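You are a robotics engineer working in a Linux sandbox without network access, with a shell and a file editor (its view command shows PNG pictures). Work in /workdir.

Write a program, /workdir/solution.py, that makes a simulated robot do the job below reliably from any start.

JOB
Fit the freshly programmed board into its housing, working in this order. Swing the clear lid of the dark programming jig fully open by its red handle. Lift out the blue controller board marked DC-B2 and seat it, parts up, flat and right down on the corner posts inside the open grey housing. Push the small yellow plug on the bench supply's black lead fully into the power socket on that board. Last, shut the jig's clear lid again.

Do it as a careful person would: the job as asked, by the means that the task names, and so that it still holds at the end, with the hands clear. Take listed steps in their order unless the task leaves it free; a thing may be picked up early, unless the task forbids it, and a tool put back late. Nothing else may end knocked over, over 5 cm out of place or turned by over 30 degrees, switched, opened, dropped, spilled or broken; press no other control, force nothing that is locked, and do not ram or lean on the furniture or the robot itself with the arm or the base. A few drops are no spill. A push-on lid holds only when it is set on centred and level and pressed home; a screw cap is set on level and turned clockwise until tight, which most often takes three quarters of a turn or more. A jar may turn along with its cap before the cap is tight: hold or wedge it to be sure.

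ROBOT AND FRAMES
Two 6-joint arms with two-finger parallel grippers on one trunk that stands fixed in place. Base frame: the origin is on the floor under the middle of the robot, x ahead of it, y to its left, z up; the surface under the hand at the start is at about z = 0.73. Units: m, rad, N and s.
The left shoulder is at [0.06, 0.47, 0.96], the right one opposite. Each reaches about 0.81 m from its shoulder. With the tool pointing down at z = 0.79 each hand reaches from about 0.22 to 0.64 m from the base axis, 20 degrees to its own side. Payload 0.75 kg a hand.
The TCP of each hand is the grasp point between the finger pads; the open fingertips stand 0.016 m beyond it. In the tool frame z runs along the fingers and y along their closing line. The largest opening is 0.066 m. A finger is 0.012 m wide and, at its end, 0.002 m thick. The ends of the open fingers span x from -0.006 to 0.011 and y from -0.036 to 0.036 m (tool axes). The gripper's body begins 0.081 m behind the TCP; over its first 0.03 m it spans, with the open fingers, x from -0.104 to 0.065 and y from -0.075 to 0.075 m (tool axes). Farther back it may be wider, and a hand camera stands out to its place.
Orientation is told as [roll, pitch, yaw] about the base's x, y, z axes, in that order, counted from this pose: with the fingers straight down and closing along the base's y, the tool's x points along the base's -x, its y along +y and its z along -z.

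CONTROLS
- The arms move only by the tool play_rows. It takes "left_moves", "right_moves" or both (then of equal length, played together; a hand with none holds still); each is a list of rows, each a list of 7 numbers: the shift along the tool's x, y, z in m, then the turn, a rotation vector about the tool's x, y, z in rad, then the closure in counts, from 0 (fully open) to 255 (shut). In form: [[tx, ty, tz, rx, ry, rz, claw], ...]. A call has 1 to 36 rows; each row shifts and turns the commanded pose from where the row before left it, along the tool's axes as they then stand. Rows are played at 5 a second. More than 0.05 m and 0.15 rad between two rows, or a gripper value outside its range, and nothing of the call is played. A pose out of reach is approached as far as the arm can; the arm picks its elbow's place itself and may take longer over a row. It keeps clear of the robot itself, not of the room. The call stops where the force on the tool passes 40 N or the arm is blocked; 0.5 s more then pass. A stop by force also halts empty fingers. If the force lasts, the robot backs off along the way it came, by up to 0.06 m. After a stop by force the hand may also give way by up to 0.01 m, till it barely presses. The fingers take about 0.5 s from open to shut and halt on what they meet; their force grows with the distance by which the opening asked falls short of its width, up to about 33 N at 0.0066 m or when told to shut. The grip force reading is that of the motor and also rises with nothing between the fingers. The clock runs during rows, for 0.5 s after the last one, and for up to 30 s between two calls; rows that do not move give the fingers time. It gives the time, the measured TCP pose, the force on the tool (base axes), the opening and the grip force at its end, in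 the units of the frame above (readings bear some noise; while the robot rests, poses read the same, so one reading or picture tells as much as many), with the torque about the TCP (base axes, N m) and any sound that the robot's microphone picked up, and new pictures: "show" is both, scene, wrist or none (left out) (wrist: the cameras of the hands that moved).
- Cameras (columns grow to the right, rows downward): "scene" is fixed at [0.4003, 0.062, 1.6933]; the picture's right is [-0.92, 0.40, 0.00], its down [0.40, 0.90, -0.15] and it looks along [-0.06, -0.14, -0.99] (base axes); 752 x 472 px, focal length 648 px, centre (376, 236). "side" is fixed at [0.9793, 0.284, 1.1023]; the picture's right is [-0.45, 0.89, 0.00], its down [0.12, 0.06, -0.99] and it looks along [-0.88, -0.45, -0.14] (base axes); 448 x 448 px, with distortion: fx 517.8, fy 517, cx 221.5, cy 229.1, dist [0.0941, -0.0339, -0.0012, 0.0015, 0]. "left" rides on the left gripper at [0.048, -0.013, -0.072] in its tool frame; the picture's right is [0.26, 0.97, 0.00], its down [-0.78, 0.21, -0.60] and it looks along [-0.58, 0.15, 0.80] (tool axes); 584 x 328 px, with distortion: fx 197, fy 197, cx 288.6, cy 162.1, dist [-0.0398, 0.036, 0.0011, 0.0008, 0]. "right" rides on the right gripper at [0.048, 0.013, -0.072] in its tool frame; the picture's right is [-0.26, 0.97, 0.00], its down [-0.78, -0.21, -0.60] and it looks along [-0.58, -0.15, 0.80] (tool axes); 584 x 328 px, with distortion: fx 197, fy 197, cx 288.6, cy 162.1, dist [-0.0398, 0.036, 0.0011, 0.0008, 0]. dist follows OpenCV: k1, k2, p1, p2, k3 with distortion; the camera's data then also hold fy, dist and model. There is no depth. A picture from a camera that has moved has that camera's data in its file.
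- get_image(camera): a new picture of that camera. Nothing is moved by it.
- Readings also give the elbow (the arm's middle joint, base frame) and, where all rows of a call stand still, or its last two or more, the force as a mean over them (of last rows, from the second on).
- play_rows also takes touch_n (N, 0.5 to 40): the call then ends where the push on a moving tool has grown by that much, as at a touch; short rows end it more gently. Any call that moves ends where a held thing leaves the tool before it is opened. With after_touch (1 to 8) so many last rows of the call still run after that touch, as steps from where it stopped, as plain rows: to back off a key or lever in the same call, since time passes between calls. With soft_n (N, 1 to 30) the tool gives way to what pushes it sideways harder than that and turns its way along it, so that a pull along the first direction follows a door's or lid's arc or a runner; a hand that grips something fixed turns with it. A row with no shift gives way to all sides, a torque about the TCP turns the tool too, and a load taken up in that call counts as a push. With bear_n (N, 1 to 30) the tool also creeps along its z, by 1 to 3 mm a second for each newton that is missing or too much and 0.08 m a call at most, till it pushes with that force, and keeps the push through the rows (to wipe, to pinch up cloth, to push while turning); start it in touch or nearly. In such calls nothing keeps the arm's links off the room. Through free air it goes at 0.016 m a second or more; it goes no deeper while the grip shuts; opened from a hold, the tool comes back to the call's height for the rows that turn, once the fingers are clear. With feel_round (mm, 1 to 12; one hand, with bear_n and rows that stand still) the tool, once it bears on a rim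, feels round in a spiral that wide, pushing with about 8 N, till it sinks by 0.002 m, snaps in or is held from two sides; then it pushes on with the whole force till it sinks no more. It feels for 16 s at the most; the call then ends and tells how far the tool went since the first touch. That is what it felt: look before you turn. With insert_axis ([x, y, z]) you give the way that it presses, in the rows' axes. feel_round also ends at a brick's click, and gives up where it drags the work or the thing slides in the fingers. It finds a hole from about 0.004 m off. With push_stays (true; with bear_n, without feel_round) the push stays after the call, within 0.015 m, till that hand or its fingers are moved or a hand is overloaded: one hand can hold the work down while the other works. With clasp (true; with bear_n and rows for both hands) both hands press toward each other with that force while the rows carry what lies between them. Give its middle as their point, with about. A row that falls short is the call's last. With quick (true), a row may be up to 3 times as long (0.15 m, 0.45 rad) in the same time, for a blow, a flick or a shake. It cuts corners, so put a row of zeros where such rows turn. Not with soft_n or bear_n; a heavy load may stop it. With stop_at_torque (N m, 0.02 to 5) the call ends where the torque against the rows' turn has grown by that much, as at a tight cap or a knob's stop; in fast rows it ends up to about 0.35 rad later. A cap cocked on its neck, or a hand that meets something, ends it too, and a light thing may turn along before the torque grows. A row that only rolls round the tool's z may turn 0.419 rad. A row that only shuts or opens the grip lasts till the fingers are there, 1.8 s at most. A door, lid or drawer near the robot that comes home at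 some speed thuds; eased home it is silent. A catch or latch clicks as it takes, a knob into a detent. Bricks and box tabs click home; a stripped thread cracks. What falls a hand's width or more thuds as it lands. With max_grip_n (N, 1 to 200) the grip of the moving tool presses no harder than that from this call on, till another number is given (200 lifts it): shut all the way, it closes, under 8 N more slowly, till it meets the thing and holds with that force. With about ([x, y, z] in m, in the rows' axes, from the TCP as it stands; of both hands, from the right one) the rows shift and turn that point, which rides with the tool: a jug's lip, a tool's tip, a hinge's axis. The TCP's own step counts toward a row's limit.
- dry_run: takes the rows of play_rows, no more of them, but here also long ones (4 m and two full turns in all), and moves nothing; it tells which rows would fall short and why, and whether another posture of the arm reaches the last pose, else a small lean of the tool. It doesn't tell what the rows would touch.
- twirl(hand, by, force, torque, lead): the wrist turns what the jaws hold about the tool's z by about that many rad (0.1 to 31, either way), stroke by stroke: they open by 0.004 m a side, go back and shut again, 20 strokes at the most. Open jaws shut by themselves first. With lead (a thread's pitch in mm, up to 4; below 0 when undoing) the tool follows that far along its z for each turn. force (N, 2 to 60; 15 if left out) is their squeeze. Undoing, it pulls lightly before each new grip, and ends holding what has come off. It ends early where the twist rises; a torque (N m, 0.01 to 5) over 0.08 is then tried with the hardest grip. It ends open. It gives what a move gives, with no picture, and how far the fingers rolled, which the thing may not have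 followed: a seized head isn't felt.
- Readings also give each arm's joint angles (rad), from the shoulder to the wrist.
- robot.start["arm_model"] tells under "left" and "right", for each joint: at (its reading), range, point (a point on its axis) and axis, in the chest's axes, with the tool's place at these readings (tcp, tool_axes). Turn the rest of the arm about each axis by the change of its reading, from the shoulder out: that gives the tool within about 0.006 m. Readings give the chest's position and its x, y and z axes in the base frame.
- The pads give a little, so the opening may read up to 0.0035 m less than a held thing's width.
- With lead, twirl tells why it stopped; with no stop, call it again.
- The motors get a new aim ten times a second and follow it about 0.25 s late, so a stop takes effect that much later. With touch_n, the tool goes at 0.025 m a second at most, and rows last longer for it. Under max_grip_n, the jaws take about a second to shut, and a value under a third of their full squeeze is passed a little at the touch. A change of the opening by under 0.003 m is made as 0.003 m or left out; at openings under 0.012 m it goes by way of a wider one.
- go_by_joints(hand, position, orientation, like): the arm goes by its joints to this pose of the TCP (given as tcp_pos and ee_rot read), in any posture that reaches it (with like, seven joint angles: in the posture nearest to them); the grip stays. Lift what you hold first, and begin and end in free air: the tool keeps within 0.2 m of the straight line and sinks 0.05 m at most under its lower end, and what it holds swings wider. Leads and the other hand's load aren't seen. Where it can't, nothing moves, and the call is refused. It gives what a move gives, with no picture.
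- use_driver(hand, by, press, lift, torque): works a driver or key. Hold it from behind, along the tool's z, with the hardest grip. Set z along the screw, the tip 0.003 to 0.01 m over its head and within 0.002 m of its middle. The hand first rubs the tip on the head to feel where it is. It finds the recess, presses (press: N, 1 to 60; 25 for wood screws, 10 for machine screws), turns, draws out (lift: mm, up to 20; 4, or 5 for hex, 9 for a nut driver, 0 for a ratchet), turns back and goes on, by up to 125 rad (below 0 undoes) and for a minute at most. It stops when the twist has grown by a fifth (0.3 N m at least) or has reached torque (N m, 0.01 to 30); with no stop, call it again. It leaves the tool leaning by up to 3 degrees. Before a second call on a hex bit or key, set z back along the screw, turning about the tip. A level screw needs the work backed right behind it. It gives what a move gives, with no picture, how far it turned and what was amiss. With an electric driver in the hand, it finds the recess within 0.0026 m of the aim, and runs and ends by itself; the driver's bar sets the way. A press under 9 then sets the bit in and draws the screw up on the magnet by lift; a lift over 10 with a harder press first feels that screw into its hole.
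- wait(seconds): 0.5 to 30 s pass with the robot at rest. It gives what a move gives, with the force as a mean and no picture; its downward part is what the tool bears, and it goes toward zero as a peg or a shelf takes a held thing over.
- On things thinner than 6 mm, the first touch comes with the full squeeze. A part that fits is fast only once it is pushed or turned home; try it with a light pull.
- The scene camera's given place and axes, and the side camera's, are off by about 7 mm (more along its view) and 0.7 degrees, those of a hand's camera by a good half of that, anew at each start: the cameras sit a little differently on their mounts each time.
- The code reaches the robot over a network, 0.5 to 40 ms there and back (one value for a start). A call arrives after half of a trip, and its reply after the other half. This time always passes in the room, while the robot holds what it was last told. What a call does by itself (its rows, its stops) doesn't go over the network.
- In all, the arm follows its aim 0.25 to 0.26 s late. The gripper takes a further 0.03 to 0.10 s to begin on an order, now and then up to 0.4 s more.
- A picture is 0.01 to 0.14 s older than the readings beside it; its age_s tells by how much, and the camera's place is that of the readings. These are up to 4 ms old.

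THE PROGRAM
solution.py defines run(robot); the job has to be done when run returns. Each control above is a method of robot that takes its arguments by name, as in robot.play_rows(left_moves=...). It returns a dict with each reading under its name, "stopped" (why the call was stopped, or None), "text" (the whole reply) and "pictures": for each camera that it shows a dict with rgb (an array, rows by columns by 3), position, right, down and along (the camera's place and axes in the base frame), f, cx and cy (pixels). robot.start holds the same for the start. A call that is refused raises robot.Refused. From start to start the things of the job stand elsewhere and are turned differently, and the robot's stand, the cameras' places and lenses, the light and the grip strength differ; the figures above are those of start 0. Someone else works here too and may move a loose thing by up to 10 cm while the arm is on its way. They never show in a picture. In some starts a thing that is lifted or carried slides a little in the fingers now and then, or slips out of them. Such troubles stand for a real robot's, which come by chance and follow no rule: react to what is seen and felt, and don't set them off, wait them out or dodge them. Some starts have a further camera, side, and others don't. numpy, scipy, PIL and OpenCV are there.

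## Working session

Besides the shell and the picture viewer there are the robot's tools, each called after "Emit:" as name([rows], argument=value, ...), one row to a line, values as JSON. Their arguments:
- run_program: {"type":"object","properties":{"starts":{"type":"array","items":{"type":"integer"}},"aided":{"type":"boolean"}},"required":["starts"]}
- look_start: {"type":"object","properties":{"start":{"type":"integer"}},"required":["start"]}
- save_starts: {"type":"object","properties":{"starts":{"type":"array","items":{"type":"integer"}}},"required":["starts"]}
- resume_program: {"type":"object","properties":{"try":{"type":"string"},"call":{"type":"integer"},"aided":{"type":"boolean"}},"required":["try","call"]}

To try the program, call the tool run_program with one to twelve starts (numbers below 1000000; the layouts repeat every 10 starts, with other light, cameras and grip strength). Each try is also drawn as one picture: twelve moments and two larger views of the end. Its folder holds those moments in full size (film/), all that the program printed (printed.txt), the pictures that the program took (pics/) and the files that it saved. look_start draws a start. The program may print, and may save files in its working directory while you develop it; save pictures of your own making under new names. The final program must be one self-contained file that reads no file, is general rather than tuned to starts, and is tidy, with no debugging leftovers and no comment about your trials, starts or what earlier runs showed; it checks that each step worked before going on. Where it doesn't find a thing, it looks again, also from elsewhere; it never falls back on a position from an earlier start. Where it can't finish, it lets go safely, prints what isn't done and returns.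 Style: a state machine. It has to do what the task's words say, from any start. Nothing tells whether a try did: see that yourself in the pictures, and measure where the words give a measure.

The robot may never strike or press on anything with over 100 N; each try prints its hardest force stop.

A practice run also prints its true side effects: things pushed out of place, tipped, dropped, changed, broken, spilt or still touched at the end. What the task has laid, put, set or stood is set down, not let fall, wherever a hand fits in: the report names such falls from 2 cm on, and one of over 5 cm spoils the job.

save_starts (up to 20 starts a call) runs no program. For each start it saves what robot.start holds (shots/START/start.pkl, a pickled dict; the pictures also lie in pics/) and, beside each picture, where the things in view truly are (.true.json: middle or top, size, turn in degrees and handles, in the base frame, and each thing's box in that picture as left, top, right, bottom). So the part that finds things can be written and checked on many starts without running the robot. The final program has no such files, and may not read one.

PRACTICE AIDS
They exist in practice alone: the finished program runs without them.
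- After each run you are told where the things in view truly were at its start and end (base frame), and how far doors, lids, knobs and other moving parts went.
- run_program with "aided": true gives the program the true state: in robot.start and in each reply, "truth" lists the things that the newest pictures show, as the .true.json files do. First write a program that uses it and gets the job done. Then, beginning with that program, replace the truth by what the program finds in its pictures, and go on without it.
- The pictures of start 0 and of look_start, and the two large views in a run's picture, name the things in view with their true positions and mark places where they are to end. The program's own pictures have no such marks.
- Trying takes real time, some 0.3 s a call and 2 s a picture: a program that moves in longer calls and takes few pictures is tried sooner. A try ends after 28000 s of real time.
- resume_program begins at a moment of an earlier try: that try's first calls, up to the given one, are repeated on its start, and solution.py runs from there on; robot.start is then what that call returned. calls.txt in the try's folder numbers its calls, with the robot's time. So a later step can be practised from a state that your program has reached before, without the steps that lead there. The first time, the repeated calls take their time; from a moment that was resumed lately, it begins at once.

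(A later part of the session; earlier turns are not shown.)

```bash
cd /workdir && sed -n 1,420p src/50_job.py
```

```text
# ---------------------------------------------------------------- the bench

class Bench:
    """What is known of the things, and the looks and moves that all steps share."""

    # How far a thing may seem off its expected pose: shifts and turns along its own axes.
    AFAR = [0.02, 0.02, 0.008, 0.012, 0.012, 0.1]
    ROUGH = [0.02, 0.02, 0.02, 0.07, 0.07, 0.07]
    FINE = [0.01, 0.01, 0.004, 0.02, 0.02, 0.04]

    def __init__(self, robot):
        self.robot = robot
        left, right = self.hands = Hand(robot, "left"), Hand(robot, "right")
        left.other, right.other = right, left
        self.jig = self.housing = self.board = self.plug = None
        self.lid, self.repeats, self.random = 0.0, 0, np.random.default_rng(0)
        self.shapes = {"shut jig": jig_shape(True), "jig": jig_shape(False), "handle": HandleShape(),
                       "loaded jig": jig_shape(False).add(board_shape(), NEST), "plug": PlugShape(),
                       "empty housing": housing_shape(True), "housing": housing_shape(False),
                       "board": board_shape(), "seated board": seated_shape()}

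    def crowding(self, T, points, margin=0.006):
        """How deep these points of the tool come into the bench, the jig or the housing."""
        points = carry(T, points)
        depth = TABLE + margin - points[:, 2].min()
        lid = None if self.jig is None else lid_pose(self.jig, self.lid)
        for frame, boxes in ((self.jig, JIG_SOLIDS), (lid, LID_SOLIDS), (self.housing, WALLS)):
            if frame is not None:
                local, (low, high) = carry(inverse(frame), points)[:, None], np.moveaxis(boxes, 2, 0)
                depth = max(depth, np.minimum(local - low, high - local).min(2).max() + margin)
        return max(depth, 0.0)

    def awkwardness(self, hand, poses, opening=0.026):
        points = np.vstack([GRIPPER_CLOUD, finger_cloud([opening])])
        return hand.chain.strain(poses) + 600 * max(self.crowding(T, points) for T in poses)

    def easiest(self, choices, trouble):
        """The best of (dislike, choice) pairs, with each one's trouble added; a repeated step varies its choice."""
        best, least = None, 60.0
        choices = [(dislike + self.random.uniform(0, self.repeats), choice) for dislike, choice in choices]
        for dislike, choice in sorted(choices, key=lambda pair: pair[0]):
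            if dislike < least and (total := dislike + trouble(*choice)) < least:
                best, least = choice, total
        return best

    def travel(self, hand, T):
        """Goes to a pose, straight if that way is free, else over the things."""
        points = np.vstack([GRIPPER_CLOUD, finger_cloud([hand.opening])])
        allowed = max(self.crowding(end, points, 0.025) for end in (hand.pose, T))
        for height in TABLE + np.array([0, 0.16, 0.24, 0.33]):
            path = hand.line([[*end[:2, 3], max(height, end[2, 3])] for end in (hand.pose, T)] + [T], 0.03)
            if max(self.crowding(step, points, 0.025) for step in path) <= allowed + 0.001:
                break
        return hand.follow(path)

    def park(self, *hands):
        for hand in hands:
            side = np.sign(hand.chain.shoulder[1])
            rest = tool([0.31, 0.36 * side, TABLE + 0.34], -25 * side, 0)
            for _ in range(3):
                if np.linalg.norm(hand.place - rest[:3, 3]) > 0.04:
                    self.travel(hand, rest)
            hand.grip(hand.WIDEST)

    def withdraw(self, hand, opening=0.026):
        """Lets go and draws the fingers back along themselves."""
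        hand.relax()
        hand.grip(opening)
        back = unit(0.3 * UP - hand.pose[:3, 2])
        hand.follow([shifted(hand.pose, way * back) for way in (0.006, 0.014, 0.024, 0.036, 0.05, 0.07)])

    def overviews(self):
        """Pictures of the bench: the scene camera's first, then those of the empty hands from several places."""
        empty = [hand for hand in self.hands if not hand.holds]
        self.park(*empty)
        yield View(self.robot.get_image(camera="scene")["pictures"]["scene"])
        for hand in empty:
            side = np.sign(hand.chain.shoulder[1])
            for x, y, heading in ((0.27, 0.28, 0), (0.42, 0.25, -10), (0.27, 0.08, 0), (0.42, 0.08, -30)):
                self.travel(hand, tool([x, y * side, TABLE + 0.34], heading * side, 10))
                yield hand.view()
            self.park(hand)

    def look_for(self, name, last, turns, least):
        """Looks over the bench for a thing that stands on it. Returns the view and the pose seen."""
        guess = level([0.45, 0, TABLE], 0) if last is None else last
        for view in self.overviews():
            spread = self.AFAR if view.pose[2, 3] > TABLE + 0.6 else self.ROUGH
            seen = find(view, self.shapes[name], guess, 0.35, turns, spread, least)
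            if seen is not None:
                return view, seen
        return None, None

    def find_jig(self):
        """Finds the jig and the angle of its lid."""
        if self.jig is None:
            view, seen = self.look_for("shut jig", None, np.arange(0, 360, 7.5), 0.44)
        else:
            view, seen = self.look_for("jig", self.jig, np.arange(-45, 46, 7.5), 0.45)
        if seen is None:
            return False
        self.jig = level([*seen[:2, 3], TABLE], yaw_of(seen))
        angles = np.arange(0, LID_OPEN + 6.0)
        best, redness = reddest(view, np.array([carry(lid_pose(seen, a), HANDLE + ARCH) for a in angles]))
        self.lid = 0.0 if angles[best] < 25 else min(angles[best], LID_OPEN)
        return redness > 0.15

    def find_housing(self, name):
        _, seen = self.look_for(name, self.housing, np.arange(0, 180, 7.5), 0.6)
        if seen is not None:
            like = yaw_of(self.jig if self.housing is None else self.housing)
            self.housing = level([*seen[:2, 3], TABLE], like + wrap(2 * (yaw_of(seen) - like)) / 2)
        return seen is not None

    def sight(self, hand, view, name, known, spread, reach=0.05, least=0.55):
        """Finds a level thing from near by and corrects the hand's pose by it."""
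        seen = find(view, self.shapes[name], known, reach, (-14, -7, 0, 7, 14), spread, least)
        return None if seen is None else hand.agree(view, seen, known)


# ---------------------------------------------------------------- the job

class Job(Bench):
    """The state machine: each state is a method that returns the name of the next."""

    STEPS = ["open the jig's lid", "seat the board in the housing", "plug the supply lead in", "shut the jig's lid"]
    MOST_VISITS = 8
    HOLD_DOWN = 8.0

    def __init__(self, robot):
        super().__init__(robot)
        self.done, self.visits = 0, Counter()
        self.hand = self.held = self.taken = self.pinched = self.plugged = None
        self.not_plugs, self.plug_views = [], []

    def run(self, state="start"):
        while state:
            self.repeats = max(self.visits[state] - 1, 0)
            self.visits[state] += 1
            if self.visits[state] > self.MOST_VISITS:
                state = "give_up"
            try:
                state = getattr(self, state)()
            except self.robot.Refused:
                state = None if state == "give_up" else "give_up"

    def start(self):
        for hand in self.hands:
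            hand.calibrate(self.robot.start["pictures"][hand.name])
        return "survey"

    def survey(self):
        return "open_lid" if self.find_jig() and self.find_housing("empty housing") else "survey"

    # The lid

    def handle_grip(self, angle, side, lean):
        """The fingers lean along the handle's bar and turn with the lid by half of its angle."""
        place = carry(lid_pose(self.jig, angle), HANDLE - 0.02 * side * EX)
        return tool(place, yaw_of(self.jig) / DEG + 90 * (1 - side), lean, 0.5 * side * angle)

    def sight_handle(self, hand, reach):
        view, known = hand.view(), offset(lid_pose(self.jig, self.lid), HANDLE)
        steps = np.linspace(-reach, reach, 25)
        shifts = grid(steps, steps, [0]) @ view.pose[:3, :3].T
        best, _ = reddest(view, carry(known, ARCH) + shifts[:, None])
        seen, match = track([view], self.shapes["handle"], shifted(known, shifts[best]),
                            [0.01, 0.01, 0.01, 0.02, 0.02, 0.04], (12, 8, 6, 4, 3, 2))
        if match < 0.45:
            return False
        jig = offset(hand.agree(view, seen, known), -HANDLE) @ inverse(lid_pose(np.eye(4), self.lid))
        self.jig = level([*jig[:2, 3], TABLE], yaw_of(jig))
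        return True

    def choose_handle_grip(self):
        """The hand, the end of the bar that it comes from and its lean, or None."""
        return self.easiest(
            [(0.04 * abs(lean - 52), (hand, side, lean))
             for hand in self.hands for side in (1, -1) for lean in range(12, 58, 5)],
            lambda hand, side, lean: hand.chain.strain([self.handle_grip(a, side, lean) for a in (0, 45, LID_OPEN)]))

    def grip_handle(self, hand, side, lean):
        def back(away):
            T = self.handle_grip(self.lid, side, lean)
            return shifted(T, away * unit(lid_pose(self.jig, self.lid)[:3, 2] - 2 * T[:3, 2]))

        self.travel(hand, back(0.1))
        hand.grip(0.034)
        for reach, away in ((0.05, 0.05), (0.025, 0.025), (0.012, 0.0)):
            if not self.sight_handle(hand, reach):
                return False
            hand.settle(back(away), 0.002 + 0.05 * away, 3)
        hand.grip(0)
        return hand.holds

    def hold_jig_down(self, hand, side):
        """The jig stands loose and its catch can lift it: shut fingers press on the front of its top."""
        def touch(heading, lean, height=0.0):
            T = self.jig @ tool([0.025 * side, 0.062, JIG_TOP + height], heading, lean)
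            return offset(T, (-0.008, 0, -0.016))

        choice = self.easiest(
            [(0.02 * abs(lean - 50) + 0.01 * abs(turned - 30), (-90 - side * turned, lean))
             for turned in range(0, 61, 10) for lean in range(40, 61, 5)],
            lambda heading, lean: self.awkwardness(
                hand, [offset(touch(heading, lean, 0.007), (0, 0, -away)) for away in (0, 0.05)], 0))
        if choice is None:
            return True
        self.travel(hand, self.jig @ tool([0, 0.07, 0.2], choice[0], 18))
        jig = self.sight(hand, hand.view(), "shut jig" if self.lid == 0 else "jig", self.jig, self.ROUGH, least=0.45)
        if jig is None:
            return False
        self.jig = jig
        hand.grip(0)
        self.travel(hand, offset(touch(*choice, 0.03), (0, 0, -0.06)))
        hand.settle(touch(*choice, 0.008), 0.002)
        hand.move(touch(*choice, -0.004), 0.003, force=-1.0 * UP)
        hand.press(self.HOLD_DOWN)
        return True

    def swing_lid(self, hand, end):
        """Leads the handle along its arc, in short steps from wherever it has got to."""
        def bearing():
            _, y, z = carry(inverse(self.jig), hand.place) - HINGE
            return np.arctan2(z, y) / DEG

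        def turned(angle):
            motion = swing(carry(self.jig, HINGE), self.jig[:3, 0] * angle * DEG)
            return pose(turn(self.jig[:3, 0] * angle * DEG / 2) @ hand.pose[:3, :3], carry(motion, hand.place))

        zero, way, start = bearing() - self.lid, np.sign(end - LID_OPEN / 2), hand.pose
        for force in np.arange(4, 21, 1.5):
            if way > 0 and self.lid < 4.5 and hand.holds:
                hand.follow([start], force * UP, fine=True)
                self.lid = bearing() - zero
        for _ in range(16):
            step = np.clip(way * (end - self.lid), 3, 16)
            along = unit(turned(way * (step + 1))[:3, 3] - turned(way * step)[:3, 3])
            unstopped = hand.follow([turned(way * a) for a in np.linspace(0, step, 2 + int(step / 2.1))[1:]], along)
            if not unstopped and hand.other.claw == 255:
                hand.other.press(self.HOLD_DOWN)
            before, self.lid = self.lid, bearing() - zero
            stalled = unstopped and way * (self.lid - before) < 1 and abs(end - self.lid) < 10
            if stalled or way * (self.lid - end) > 6 or not hand.holds:
                break

    def open_lid(self):
        choice = self.choose_handle_grip()
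        if choice is None:
            return "give_up"
        hand, side, _ = choice
        if not self.hold_jig_down(hand.other, side):
            return "check_open"
        if self.grip_handle(*choice):
            self.swing_lid(hand, LID_OPEN)
        self.withdraw(hand, 0.034)
        self.withdraw(hand.other, 0)
        return "check_open"

    def check_open(self):
        if not self.find_jig():
            return "check_open"
        if self.lid < LID_OPEN - 4:
            return "open_lid"
        self.done = max(self.done, 1)
        self.board = shifted(self.jig, UP * NEST)
        return "take_board" if self.find_housing("empty housing") else "give_up"

    def shut_lid(self):
        if not self.find_jig():
            return "shut_lid"
        choice = self.choose_handle_grip()
        if choice is None:
            return "give_up"
        hand = choice[0]
        hand.heard = ""
        if self.grip_handle(*choice):
            self.swing_lid(hand, 0)
        pressed, down = hand.holds and self.lid < 10, hand.pose
        for force in (4, 8, 12, 16, 20):
            if pressed and "click" not in hand.heard:
                hand.follow([down] * 2, -force * UP)
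        self.withdraw(hand, 0.034)
        return "check_shut" if pressed else "shut_lid"

    def check_shut(self):
        if not self.find_jig():
            return "check_shut"
        if self.lid > 0:
            return "shut_lid"
        self.done = 4
        return "finish"

    # The board

    @staticmethod
    def socket_grip(board, heading, lean):
        """The board is wider than the gripper opens, so it is taken by its socket."""
        sin, cos = np.sin(lean * DEG), np.cos(lean * DEG)
        back = (0.0035 * cos - 0.0125 * sin) * turn(UP * heading * DEG)[:, 0]
        return board @ tool(SOCKET * [1, 1, 0] + back + UP * (0.016 * cos + 0.008 * sin + 0.0015), heading, lean)

    def seat(self, turned=False):
        return self.housing @ level(UP * SEAT, np.pi * turned)

    def find_board(self):
        """Looks for a board that is not where it was expected."""
        if not self.find_jig():
            return "find_board"
        for view in self.overviews():
            for height in (0.002, RIM, NEST - 0.008):
                guess = level([*self.housing[:2, 3], TABLE + height], yaw_of(self.housing))
                seen = find(view, self.shapes["board"], guess, 0.3, np.arange(0, 360, 10),
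                            [0.02, 0.02, 0.02, 0.2, 0.2, 0.2], 0.6)
                if seen is not None:
                    self.board = seen
                    self.find_housing("housing")
                    return "take_board"
        return "give_up"

    def take_board(self):
        def trouble(hand, heading, lean, turned):
            ends = [self.socket_grip(T, heading, lean) for T in (self.board, self.seat(turned))]
            return self.awkwardness(hand, ends + [shifted(ends[1], UP * 0.11)])

        if self.plugged is not None:
            self.travel(self.hand, offset(self.board @ self.plugged, (0, 0, -0.09)))
            return self.grip_board(self.hand, self.plugged)
        choice = self.easiest(
            [(0.04 * abs(lean - 27) + 0.5 * (heading != -90) + 0.5 * turned, (hand, heading, lean, turned))
             for hand in self.hands for heading in (-90, 0, 90, 180) for lean in range(3, 46, 6) for turned in (0, 1)],
            trouble)
        if choice is None:
            return "give_up"
        hand, heading, lean, turned = choice
        self.housing = self.seat(turned) @ level(-UP * SEAT, 0)
        self.park(hand.other)
        self.travel(hand, shifted(offset(self.socket_grip(self.board, heading, lean / 2), (0.03, 0, 0)), UP * 0.08))
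        if np.linalg.norm(self.board[:3, 3] - carry(self.jig, UP * NEST)) < 0.02:
            if (jig := self.sight(hand, hand.view(), "loaded jig", self.jig, self.ROUGH)) is not None:
                self.jig, self.board = jig, shifted(jig, UP * NEST)
        return self.grip_board(hand, self.socket_grip(np.eye(4), heading, lean))

    def grip_board(self, hand, grip):
        """Closes in on a grip, which is given in the board's frame, and lifts the board."""
        spread = [0.02, 0.02, 0.02, 0.15, 0.15, 0.1]
        for height in (0.035, 0.014, 0.0, 0.0):
            name = "seated board" if self.in_housing(self.board) else "board"
            seen = find(hand.view(), self.shapes[name], self.board, 0.015 + height, (-10, 0, 10), spread, 0.5)
            if seen is None:
                self.withdraw(hand)
                return "find_board"
            self.board, spread = seen, self.FINE
            hand.grip(0.025)
            hand.settle(shifted(self.board @ grip, UP * height), 0.0012 + 0.06 * height)
        self.hand, self.taken, self.held = hand, hand.pose, inverse(hand.pose) @ self.board
        hand.grip(0)
        if hand.holds:
            hand.move(shifted(hand.pose, UP * 0.03), 0.006)
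        return "seat_board"

    def in_housing(self, board):
        return (abs(carry(inverse(self.seat()), board[:3, 3])) < 0.018).all()

    def watch_board(self, view):
        """Sees how the board sits in the fingers now, and marks what it hides."""
        expected = self.hand.pose @ self.held
        shape = self.shapes["seated board" if self.in_housing(expected) else "board"]
        for spread, reaches in (([0.001] * 3 + [0.03] * 3, (6, 4, 3, 2)),
                                ([0.005] * 3 + [0.2] * 3, (30, 20, 14, 10, 6, 4, 3, 2))):
            seen, match = track([view], shape, expected, spread, reaches)
            if match > 0.55:
                self.held = inverse(self.hand.pose) @ seen
                view.cover(carry(seen, BOARD_CORNERS))
                return True
        return False

    def lookout(self, view, height):
        """The board's pose at a height over its seat that lets the camera see most of the housing."""
        def merit(board):
            T = board @ inverse(self.held)
            seen = self.shapes["empty housing"].visible(view, inverse(T @ self.hand.mount) @ self.housing)
            return len(seen) - 5000 * self.crowding(board, BOARD_CORNERS) - 10 * self.awkwardness(self.hand, [T])

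        steps = np.array([-1, 0, 1]) * (height - 0.028) * 0.9
        return max((offset(self.seat(), step) for step in grid(steps, steps, [height])), key=merit)

    def seat_board(self):
        hand = self.hand
        if not hand.holds:
            self.withdraw(hand)
            return "find_board"
        if not self.watch_board(view := hand.view()):
            return "put_board_back"
        board, spread = hand.pose @ self.held, self.ROUGH
        high = max(board[2, 3], TABLE + SEAT + 0.05)
        for T in (board, self.lookout(view, 0.07)):
            if hand.holds:
                hand.move(shifted(T, UP * (high - T[2, 3])) @ inverse(self.held))
        for height in (0.07, 0.045, 0.028, 0.011, 0.008):
            if hand.holds:
                board = self.lookout(view, height) if height > 0.03 else shifted(self.seat(), UP * height)
                hand.settle(board @ inverse(self.held), 0.0005 + 0.05 * height)
            if not hand.holds:
                return "seat_board"
            if not self.watch_board(view := hand.view()):
                return "put_board_back"
            seen = self.sight(hand, view, "empty housing", self.housing, spread, 0.01 + 0.6 * height,
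                              0.6 if height > 0.02 else 0.45)
            if seen is None:
                return "refind_housing"
            self.housing, spread = seen, self.FINE
        hand.settle(shifted(self.seat(), UP * 0.008) @ inverse(self.held), 0.0008)
        hand.move(shifted(self.seat(), -UP * 0.002) @ inverse(self.held), 0.003, force=-0.5 * UP)
        self.withdraw(hand, 0.025)
        return "check_board" if self.plugged is None else "check_plug"

    def refind_housing(self):
        """Holds the board over the place that it came from, where it hides the housing least."""
        hand, above = self.hand, shifted(self.taken, UP * 0.03)
```

```bash
cd /workdir && sed -n 420,700p src/50_job.py
```

```text
        hand, above = self.hand, shifted(self.taken, UP * 0.03)
        hand.move(shifted(hand.pose, UP * max(0.03, above[2, 3] - hand.place[2])))
        hand.move(pose(above[:3, :3], [*above[:2, 3], hand.place[2]]))
        return "seat_board" if not hand.holds or self.find_housing("empty housing") else "put_board_back"

    def put_back(self):
        """Sets what the hand holds down where it was taken from."""
        hand = self.hand
        if hand is not None and hand.holds:
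            high = max(self.taken[2, 3] + 0.03, hand.place[2] + 0.03)
            for T in (hand.pose, self.taken):
                hand.move(shifted(T, UP * (high - T[2, 3])))
            hand.settle(shifted(self.taken, UP * 0.012), 0.002)
            hand.move(self.taken, 0.004, force=-0.5 * UP)
        if hand is not None:
            self.withdraw(hand)

    def put_board_back(self):
        self.put_back()
        return "find_board"

    def look_down(self, hand, heading):
        """A picture of the housing from above."""
        self.travel(hand, offset(tool(carry(self.housing, UP * 0.115), heading, 18), (0.035, 0, 0)))
        hand.grip(hand.WIDEST)
        return hand.view()

    def inspect_board(self, hand, view):
        """Finds housing and board in one picture. Returns how far the board's corners are off their seat."""
        housing = self.sight(hand, view, "housing", self.housing, self.ROUGH)
        if housing is None:
            return None
        self.housing = housing
        board = find(view, self.shapes["seated board"], self.seat(), 0.03, (-10, 0, 10),
                     [0.01, 0.01, 0.006, 0.08, 0.08, 0.1], 0.5)
        if board is None:
            return None
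        self.board = board
        return carry(inverse(self.seat()) @ board, BOARD_CORNERS) - BOARD_CORNERS

    @staticmethod
    def sits_home(offs):
        off = np.mean(offs, 0)
        return off[:, 2].max() < 0.003 and abs(off[:, :2]).max() < 0.004

    def check_board(self):
        hand = self.hand
        offs = [self.inspect_board(hand, self.look_down(hand, hand.heading + turned)) for turned in (0, 25)]
        offs = [off for off in offs if off is not None]
        if not offs:
            return "find_board"
        if not self.sits_home(offs):
            return "take_board"
        self.done = max(self.done, 2)
        return "find_plug"

    # The plug

    @staticmethod
    def plug_grip(plug, heading, lean):
        return offset(plug @ tool(np.zeros(3), heading, lean), (-0.002, 0, -0.008))

    def radial(self, hand, place):
        x, y = (place - hand.chain.shoulder)[:2]
        return np.arctan2(y, x) / DEG

    def find_plug(self):
        def possible(spot):
            x, y, _ = carry(inverse(self.jig), spot)
            return (max(abs(x), abs(y)) > 0.112 and np.linalg.norm(spot - self.housing[:3, 3]) < 0.45
                    and all(np.linalg.norm(spot - other) > 0.02 for other in self.not_plugs))

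        for view in self.overviews():
            spots = [spot for spot in yellow_spots(view, TABLE + 0.02) if possible(spot)]
            if spots:
                self.plug = level(min(spots, key=lambda spot: np.linalg.norm(spot - self.housing[:3, 3])), 0)
                self.plug_views = [(view, self.plug)]
                return "take_plug"
        self.not_plugs = []
        return "find_plug"

    def sight_plug(self, hand, view, reach, least):
        """Finds the standing plug from near by; a clear sight of it also corrects the hand's height."""
        starts = [self.plug] + [level(spot, 0) for spot in yellow_spots(view, self.plug[2, 3] - 0.002)
                                if np.linalg.norm(spot - self.plug[:3, 3]) < reach]
        seen, match = max((track([view], self.shapes["plug"], T, [0.02, 0.02, 0.002, 0.03, 0.03, 0.001],
                                 (10, 6, 4, 3, 2)) for T in starts), key=lambda fit: fit[1])
        if match < least:
            return False
        rise = 0.4 * (match > 0.8) * (TABLE - FOOT[2] - seen[2, 3])
        hand.shift, view.pose = hand.shift + UP * rise, shifted(view.pose, UP * rise)
        self.plug = level(view.meet(view.pixels(seen[:3, 3] + UP * rise), TABLE - FOOT[2]), 0)
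        return True

    def take_plug(self):
        place = self.plug[:3, 3]
        hand = min(self.hands, key=lambda hand: np.linalg.norm(place - hand.chain.shoulder))
        self.park(hand.other)
        radial, views = self.radial(hand, place), []
        self.sight(hand, self.look_down(hand, radial), "housing", self.housing, self.ROUGH)
        for away, turned, reach in ((0.11, 30, 0.13), (0.08, -35, 0.04)):
            hovers = [offset(tool(self.plug[:3, 3], radial + turned, lean), (0, 0, -away)) for lean in range(10, 46, 7)]
            self.travel(hand, min(hovers, key=lambda T: self.awkwardness(hand, [T], hand.WIDEST)))
            view = hand.view()
            if self.sight_plug(hand, view, reach, 0.5):
                views.append((view, self.plug))
        if not views:
            self.not_plugs.append(place)
            return "find_plug"
        if np.linalg.norm(self.plug[:3, 3] - place) < 0.04:
            views += self.plug_views
        things = surroundings(views)

        def dislike(heading, lean):
            """Whatever stands in the fingers' way, the lead above all, may knock the plug over."""
            met = finger_depth(carry(inverse(self.plug_grip(np.eye(4), heading, lean)), things), 0.026)
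            return 0.03 * np.clip(1 + met / 0.004, 0, 1).sum() + 0.002 * (lean - 10) ** 2 + 0.004 * abs(heading)

        choice = self.easiest(
            [(dislike(radial + turned, lean), (radial + turned, lean))
             for turned in range(-120, 121, 10) for lean in (5, 12, 18, 24, 30, 36)],
            lambda heading, lean: self.awkwardness(
                hand, [offset(self.plug_grip(self.plug, heading, lean), (0, 0, -away)) for away in (0, 0.06)]))
        if choice is None:
            return "give_up"
        hand.grip(0.026)
        for away in (0.075, 0.045, 0.022, 0.0):
            hand.settle(offset(self.plug_grip(self.plug, *choice), (0, 0, -away)), 0.001 + 0.05 * away)
            if away and not self.sight_plug(hand, hand.view(), 0.02 + away, 0.3):
                self.withdraw(hand, 0.026)
                return "find_plug"
        self.hand, self.taken = hand, hand.pose
        self.held = inverse(hand.pose) @ self.plug @ level(np.zeros(3), choice[0] * DEG)
        self.held[1, 3] = 0
        self.pinched = self.held
        hand.grip(0)
        if hand.holds:
            hand.move(shifted(hand.pose, UP * 0.055), 0.01)
        return "aim_plug"

    def stand_by(self, helper, poses):
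        """Brings the free hand to where its camera sees the socket from another side than the working one's."""
        socket, body = carry(self.seat(), SOCKET), np.vstack([self.hand.body(T) for T in poses])

        def spot(heading, lean, far):
            T = tool(np.zeros(3), heading, lean)
            eye = socket + turn(UP * heading * DEG) @ [-far, 0, 0.75 * far]
            return shifted(T, eye - carry(T, helper.mount[:3, 3]))

        def trouble(*choice):
            T = spot(*choice)
            gap = np.linalg.norm(helper.body(T)[:, None] - body, axis=2).min()
            sight = np.linspace(carry(T, helper.mount[:3, 3]), socket, 20)[:-2]
            return self.awkwardness(helper, [T], helper.WIDEST) + 300 * max(0.045 - gap, 0) + 300 * self.crowding(
                np.eye(4), sight)

        radial = self.radial(helper, socket)
        choice = self.easiest(
            [(3 * np.cos((radial + turned - self.hand.heading) * DEG) ** 2 + 20 * far, (radial + turned, lean, far))
             for turned in range(-45, 46, 15) for lean in (15, 25, 35, 42) for far in (0.18, 0.2, 0.22, 0.25)], trouble)
        if choice is not None:
            self.travel(helper, spot(*choice))

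    def sight_socket(self, hand, view, spread):
        """Corrects a hand's pose by the board, as far as the plug and the fingers that hold it let it be seen."""
        holder, free = self.hand, view.free.copy()
        hulls = [carry(holder.pose, hull) for hull in finger_hulls(holder.opening)]
        for hull in hulls + [carry(holder.pose @ self.held, self.shapes["plug"].skin)]:
            view.cover(hull)
        seen = self.sight(hand, view, "seated board", self.seat(), spread, least=0.5)
        if seen is not None:
            self.housing = shifted(seen, -UP * SEAT)
        view.free = free
        view.cover(min(hulls[::2], key=lambda hull: np.linalg.norm(hull.mean(0) - view.pose[:3, 3])), 1)
        return seen is not None

    def watch_plug(self, spread):
        """Sees with both hands' cameras where the socket is, and how the plug has slid or tipped in the fingers."""
        hand, views = self.hand, []
        for eye in (hand, hand.other):
            if self.sight_socket(eye, view := eye.view(), spread):
                views.append(view)
            elif eye is hand:
                return False
        seen, match = track(views, self.shapes["plug"], hand.pose @ self.held,
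                            [0.003, 0.001, 0.004, 0.03, 0.12, 0.001], (12, 8, 6, 4, 3, 2), hand.pose @ self.pinched)
        if match > 0.3:
            self.held = inverse(hand.pose) @ seen
        return True

    def over_socket(self, height, heading):
        return level(carry(self.seat(), SOCKET) - FOOT + UP * height, heading * DEG) @ inverse(self.held)

    def aim_plug(self):
        hand = self.hand
        if not hand.holds:
            self.withdraw(hand)
            return "find_plug"
        choice = self.easiest(
            [(0.004 * abs(heading - hand.heading) + 0.004 * abs(heading), (heading,))
             for heading in range(-130, 131, 10)],
            lambda heading: self.awkwardness(hand, [self.over_socket(height, heading) for height in (0, 0.035)]))
        if choice is None:
            return "give_up"
        for height in (0.035, 0.014, 0.006, 0.005):
            hand.settle(self.over_socket(height, *choice), 0.0006 + 0.08 * height)
            if not hand.holds:
                return "aim_plug"
            if height > 0.03:
                self.stand_by(hand.other, [hand.pose, self.over_socket(0, *choice)])
            if not self.watch_plug(self.ROUGH if height > 0.03 else self.FINE):
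                return "refind_socket"
        hand.settle(self.over_socket(0.005, *choice), 0.0008)
        hand.heard = ""
        hand.move(self.over_socket(-0.003, *choice), 0.002, force=-0.5 * UP)
        return "push_plug"

    def refind_socket(self):
        hand, above = self.hand, shifted(self.taken, UP * 0.06)
        hand.move(shifted(hand.pose, UP * max(0, above[2, 3] - hand.place[2])))
        hand.move(above)
        return "aim_plug" if not hand.holds or self.find_housing("housing") else "give_up"

    def push_plug(self):
        """Pushes harder and harder till the plug snaps in, steering against any drift of the loose housing."""
        hand, touch, steer = self.hand, self.hand.pose, np.zeros(3)
        outward = unit((hand.place - hand.chain.shoulder) * [1, 1, 0])
        for force in np.arange(4, min(14 + 4 * self.visits["push_plug"], 27), 2.0):
            if "snap" in hand.heard or not hand.holds or np.linalg.norm(hand.place - touch[:3, 3]) > 0.007:
                break
            steer -= 500 * (hand.place - touch[:3, 3]) * [1, 1, 0]
            if not hand.follow([shifted(touch, -0.001 * UP)] * 2, force * (0.1 * outward - UP) + steer):
                break
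        hand.relax()
        if "snap" in hand.heard:
            self.plugged = inverse(self.seat()) @ touch
            self.withdraw(hand, 0.026)
            return "check_plug"
        hand.move(shifted(hand.pose, UP * 0.02), 0.005)
        return "aim_plug"

    def check_plug(self):
        """The plug has to stand in the socket, and the board still has to lie right down."""
        hand, offs, gaps = self.hand, [], []
        self.park(hand.other)
        for turned in (0, 30):
            view = self.look_down(hand, self.radial(hand, self.housing[:3, 3]) - turned)
            if (off := self.inspect_board(hand, view)) is not None:
                home = offset(self.board, SOCKET - FOOT)
                seen, match = track([view], self.shapes["plug"], home, [0.004, 0.004, 0.002, 0.1, 0.1, 0.001])
                offs.append(off)
                gaps.append(np.linalg.norm(seen[:3, 3] - home[:3, 3]) if match > 0.4 else 1.0)
        if not offs:
            return "check_plug" if self.find_housing("housing") else "give_up"
        if min(gaps) > 0.005:
            self.plugged = None
            return "find_plug"
        if not self.sits_home(offs):
            return "take_board"
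        self.done = 3
        return "shut_lid"

    # The end

    def give_up(self):
        print("Not done:", "; ".join(self.STEPS[self.done:]))
        self.put_back()
        return "finish"

    def finish(self):
        self.park(*self.hands)
        return None


def run(robot):
    Job(robot).run()
```

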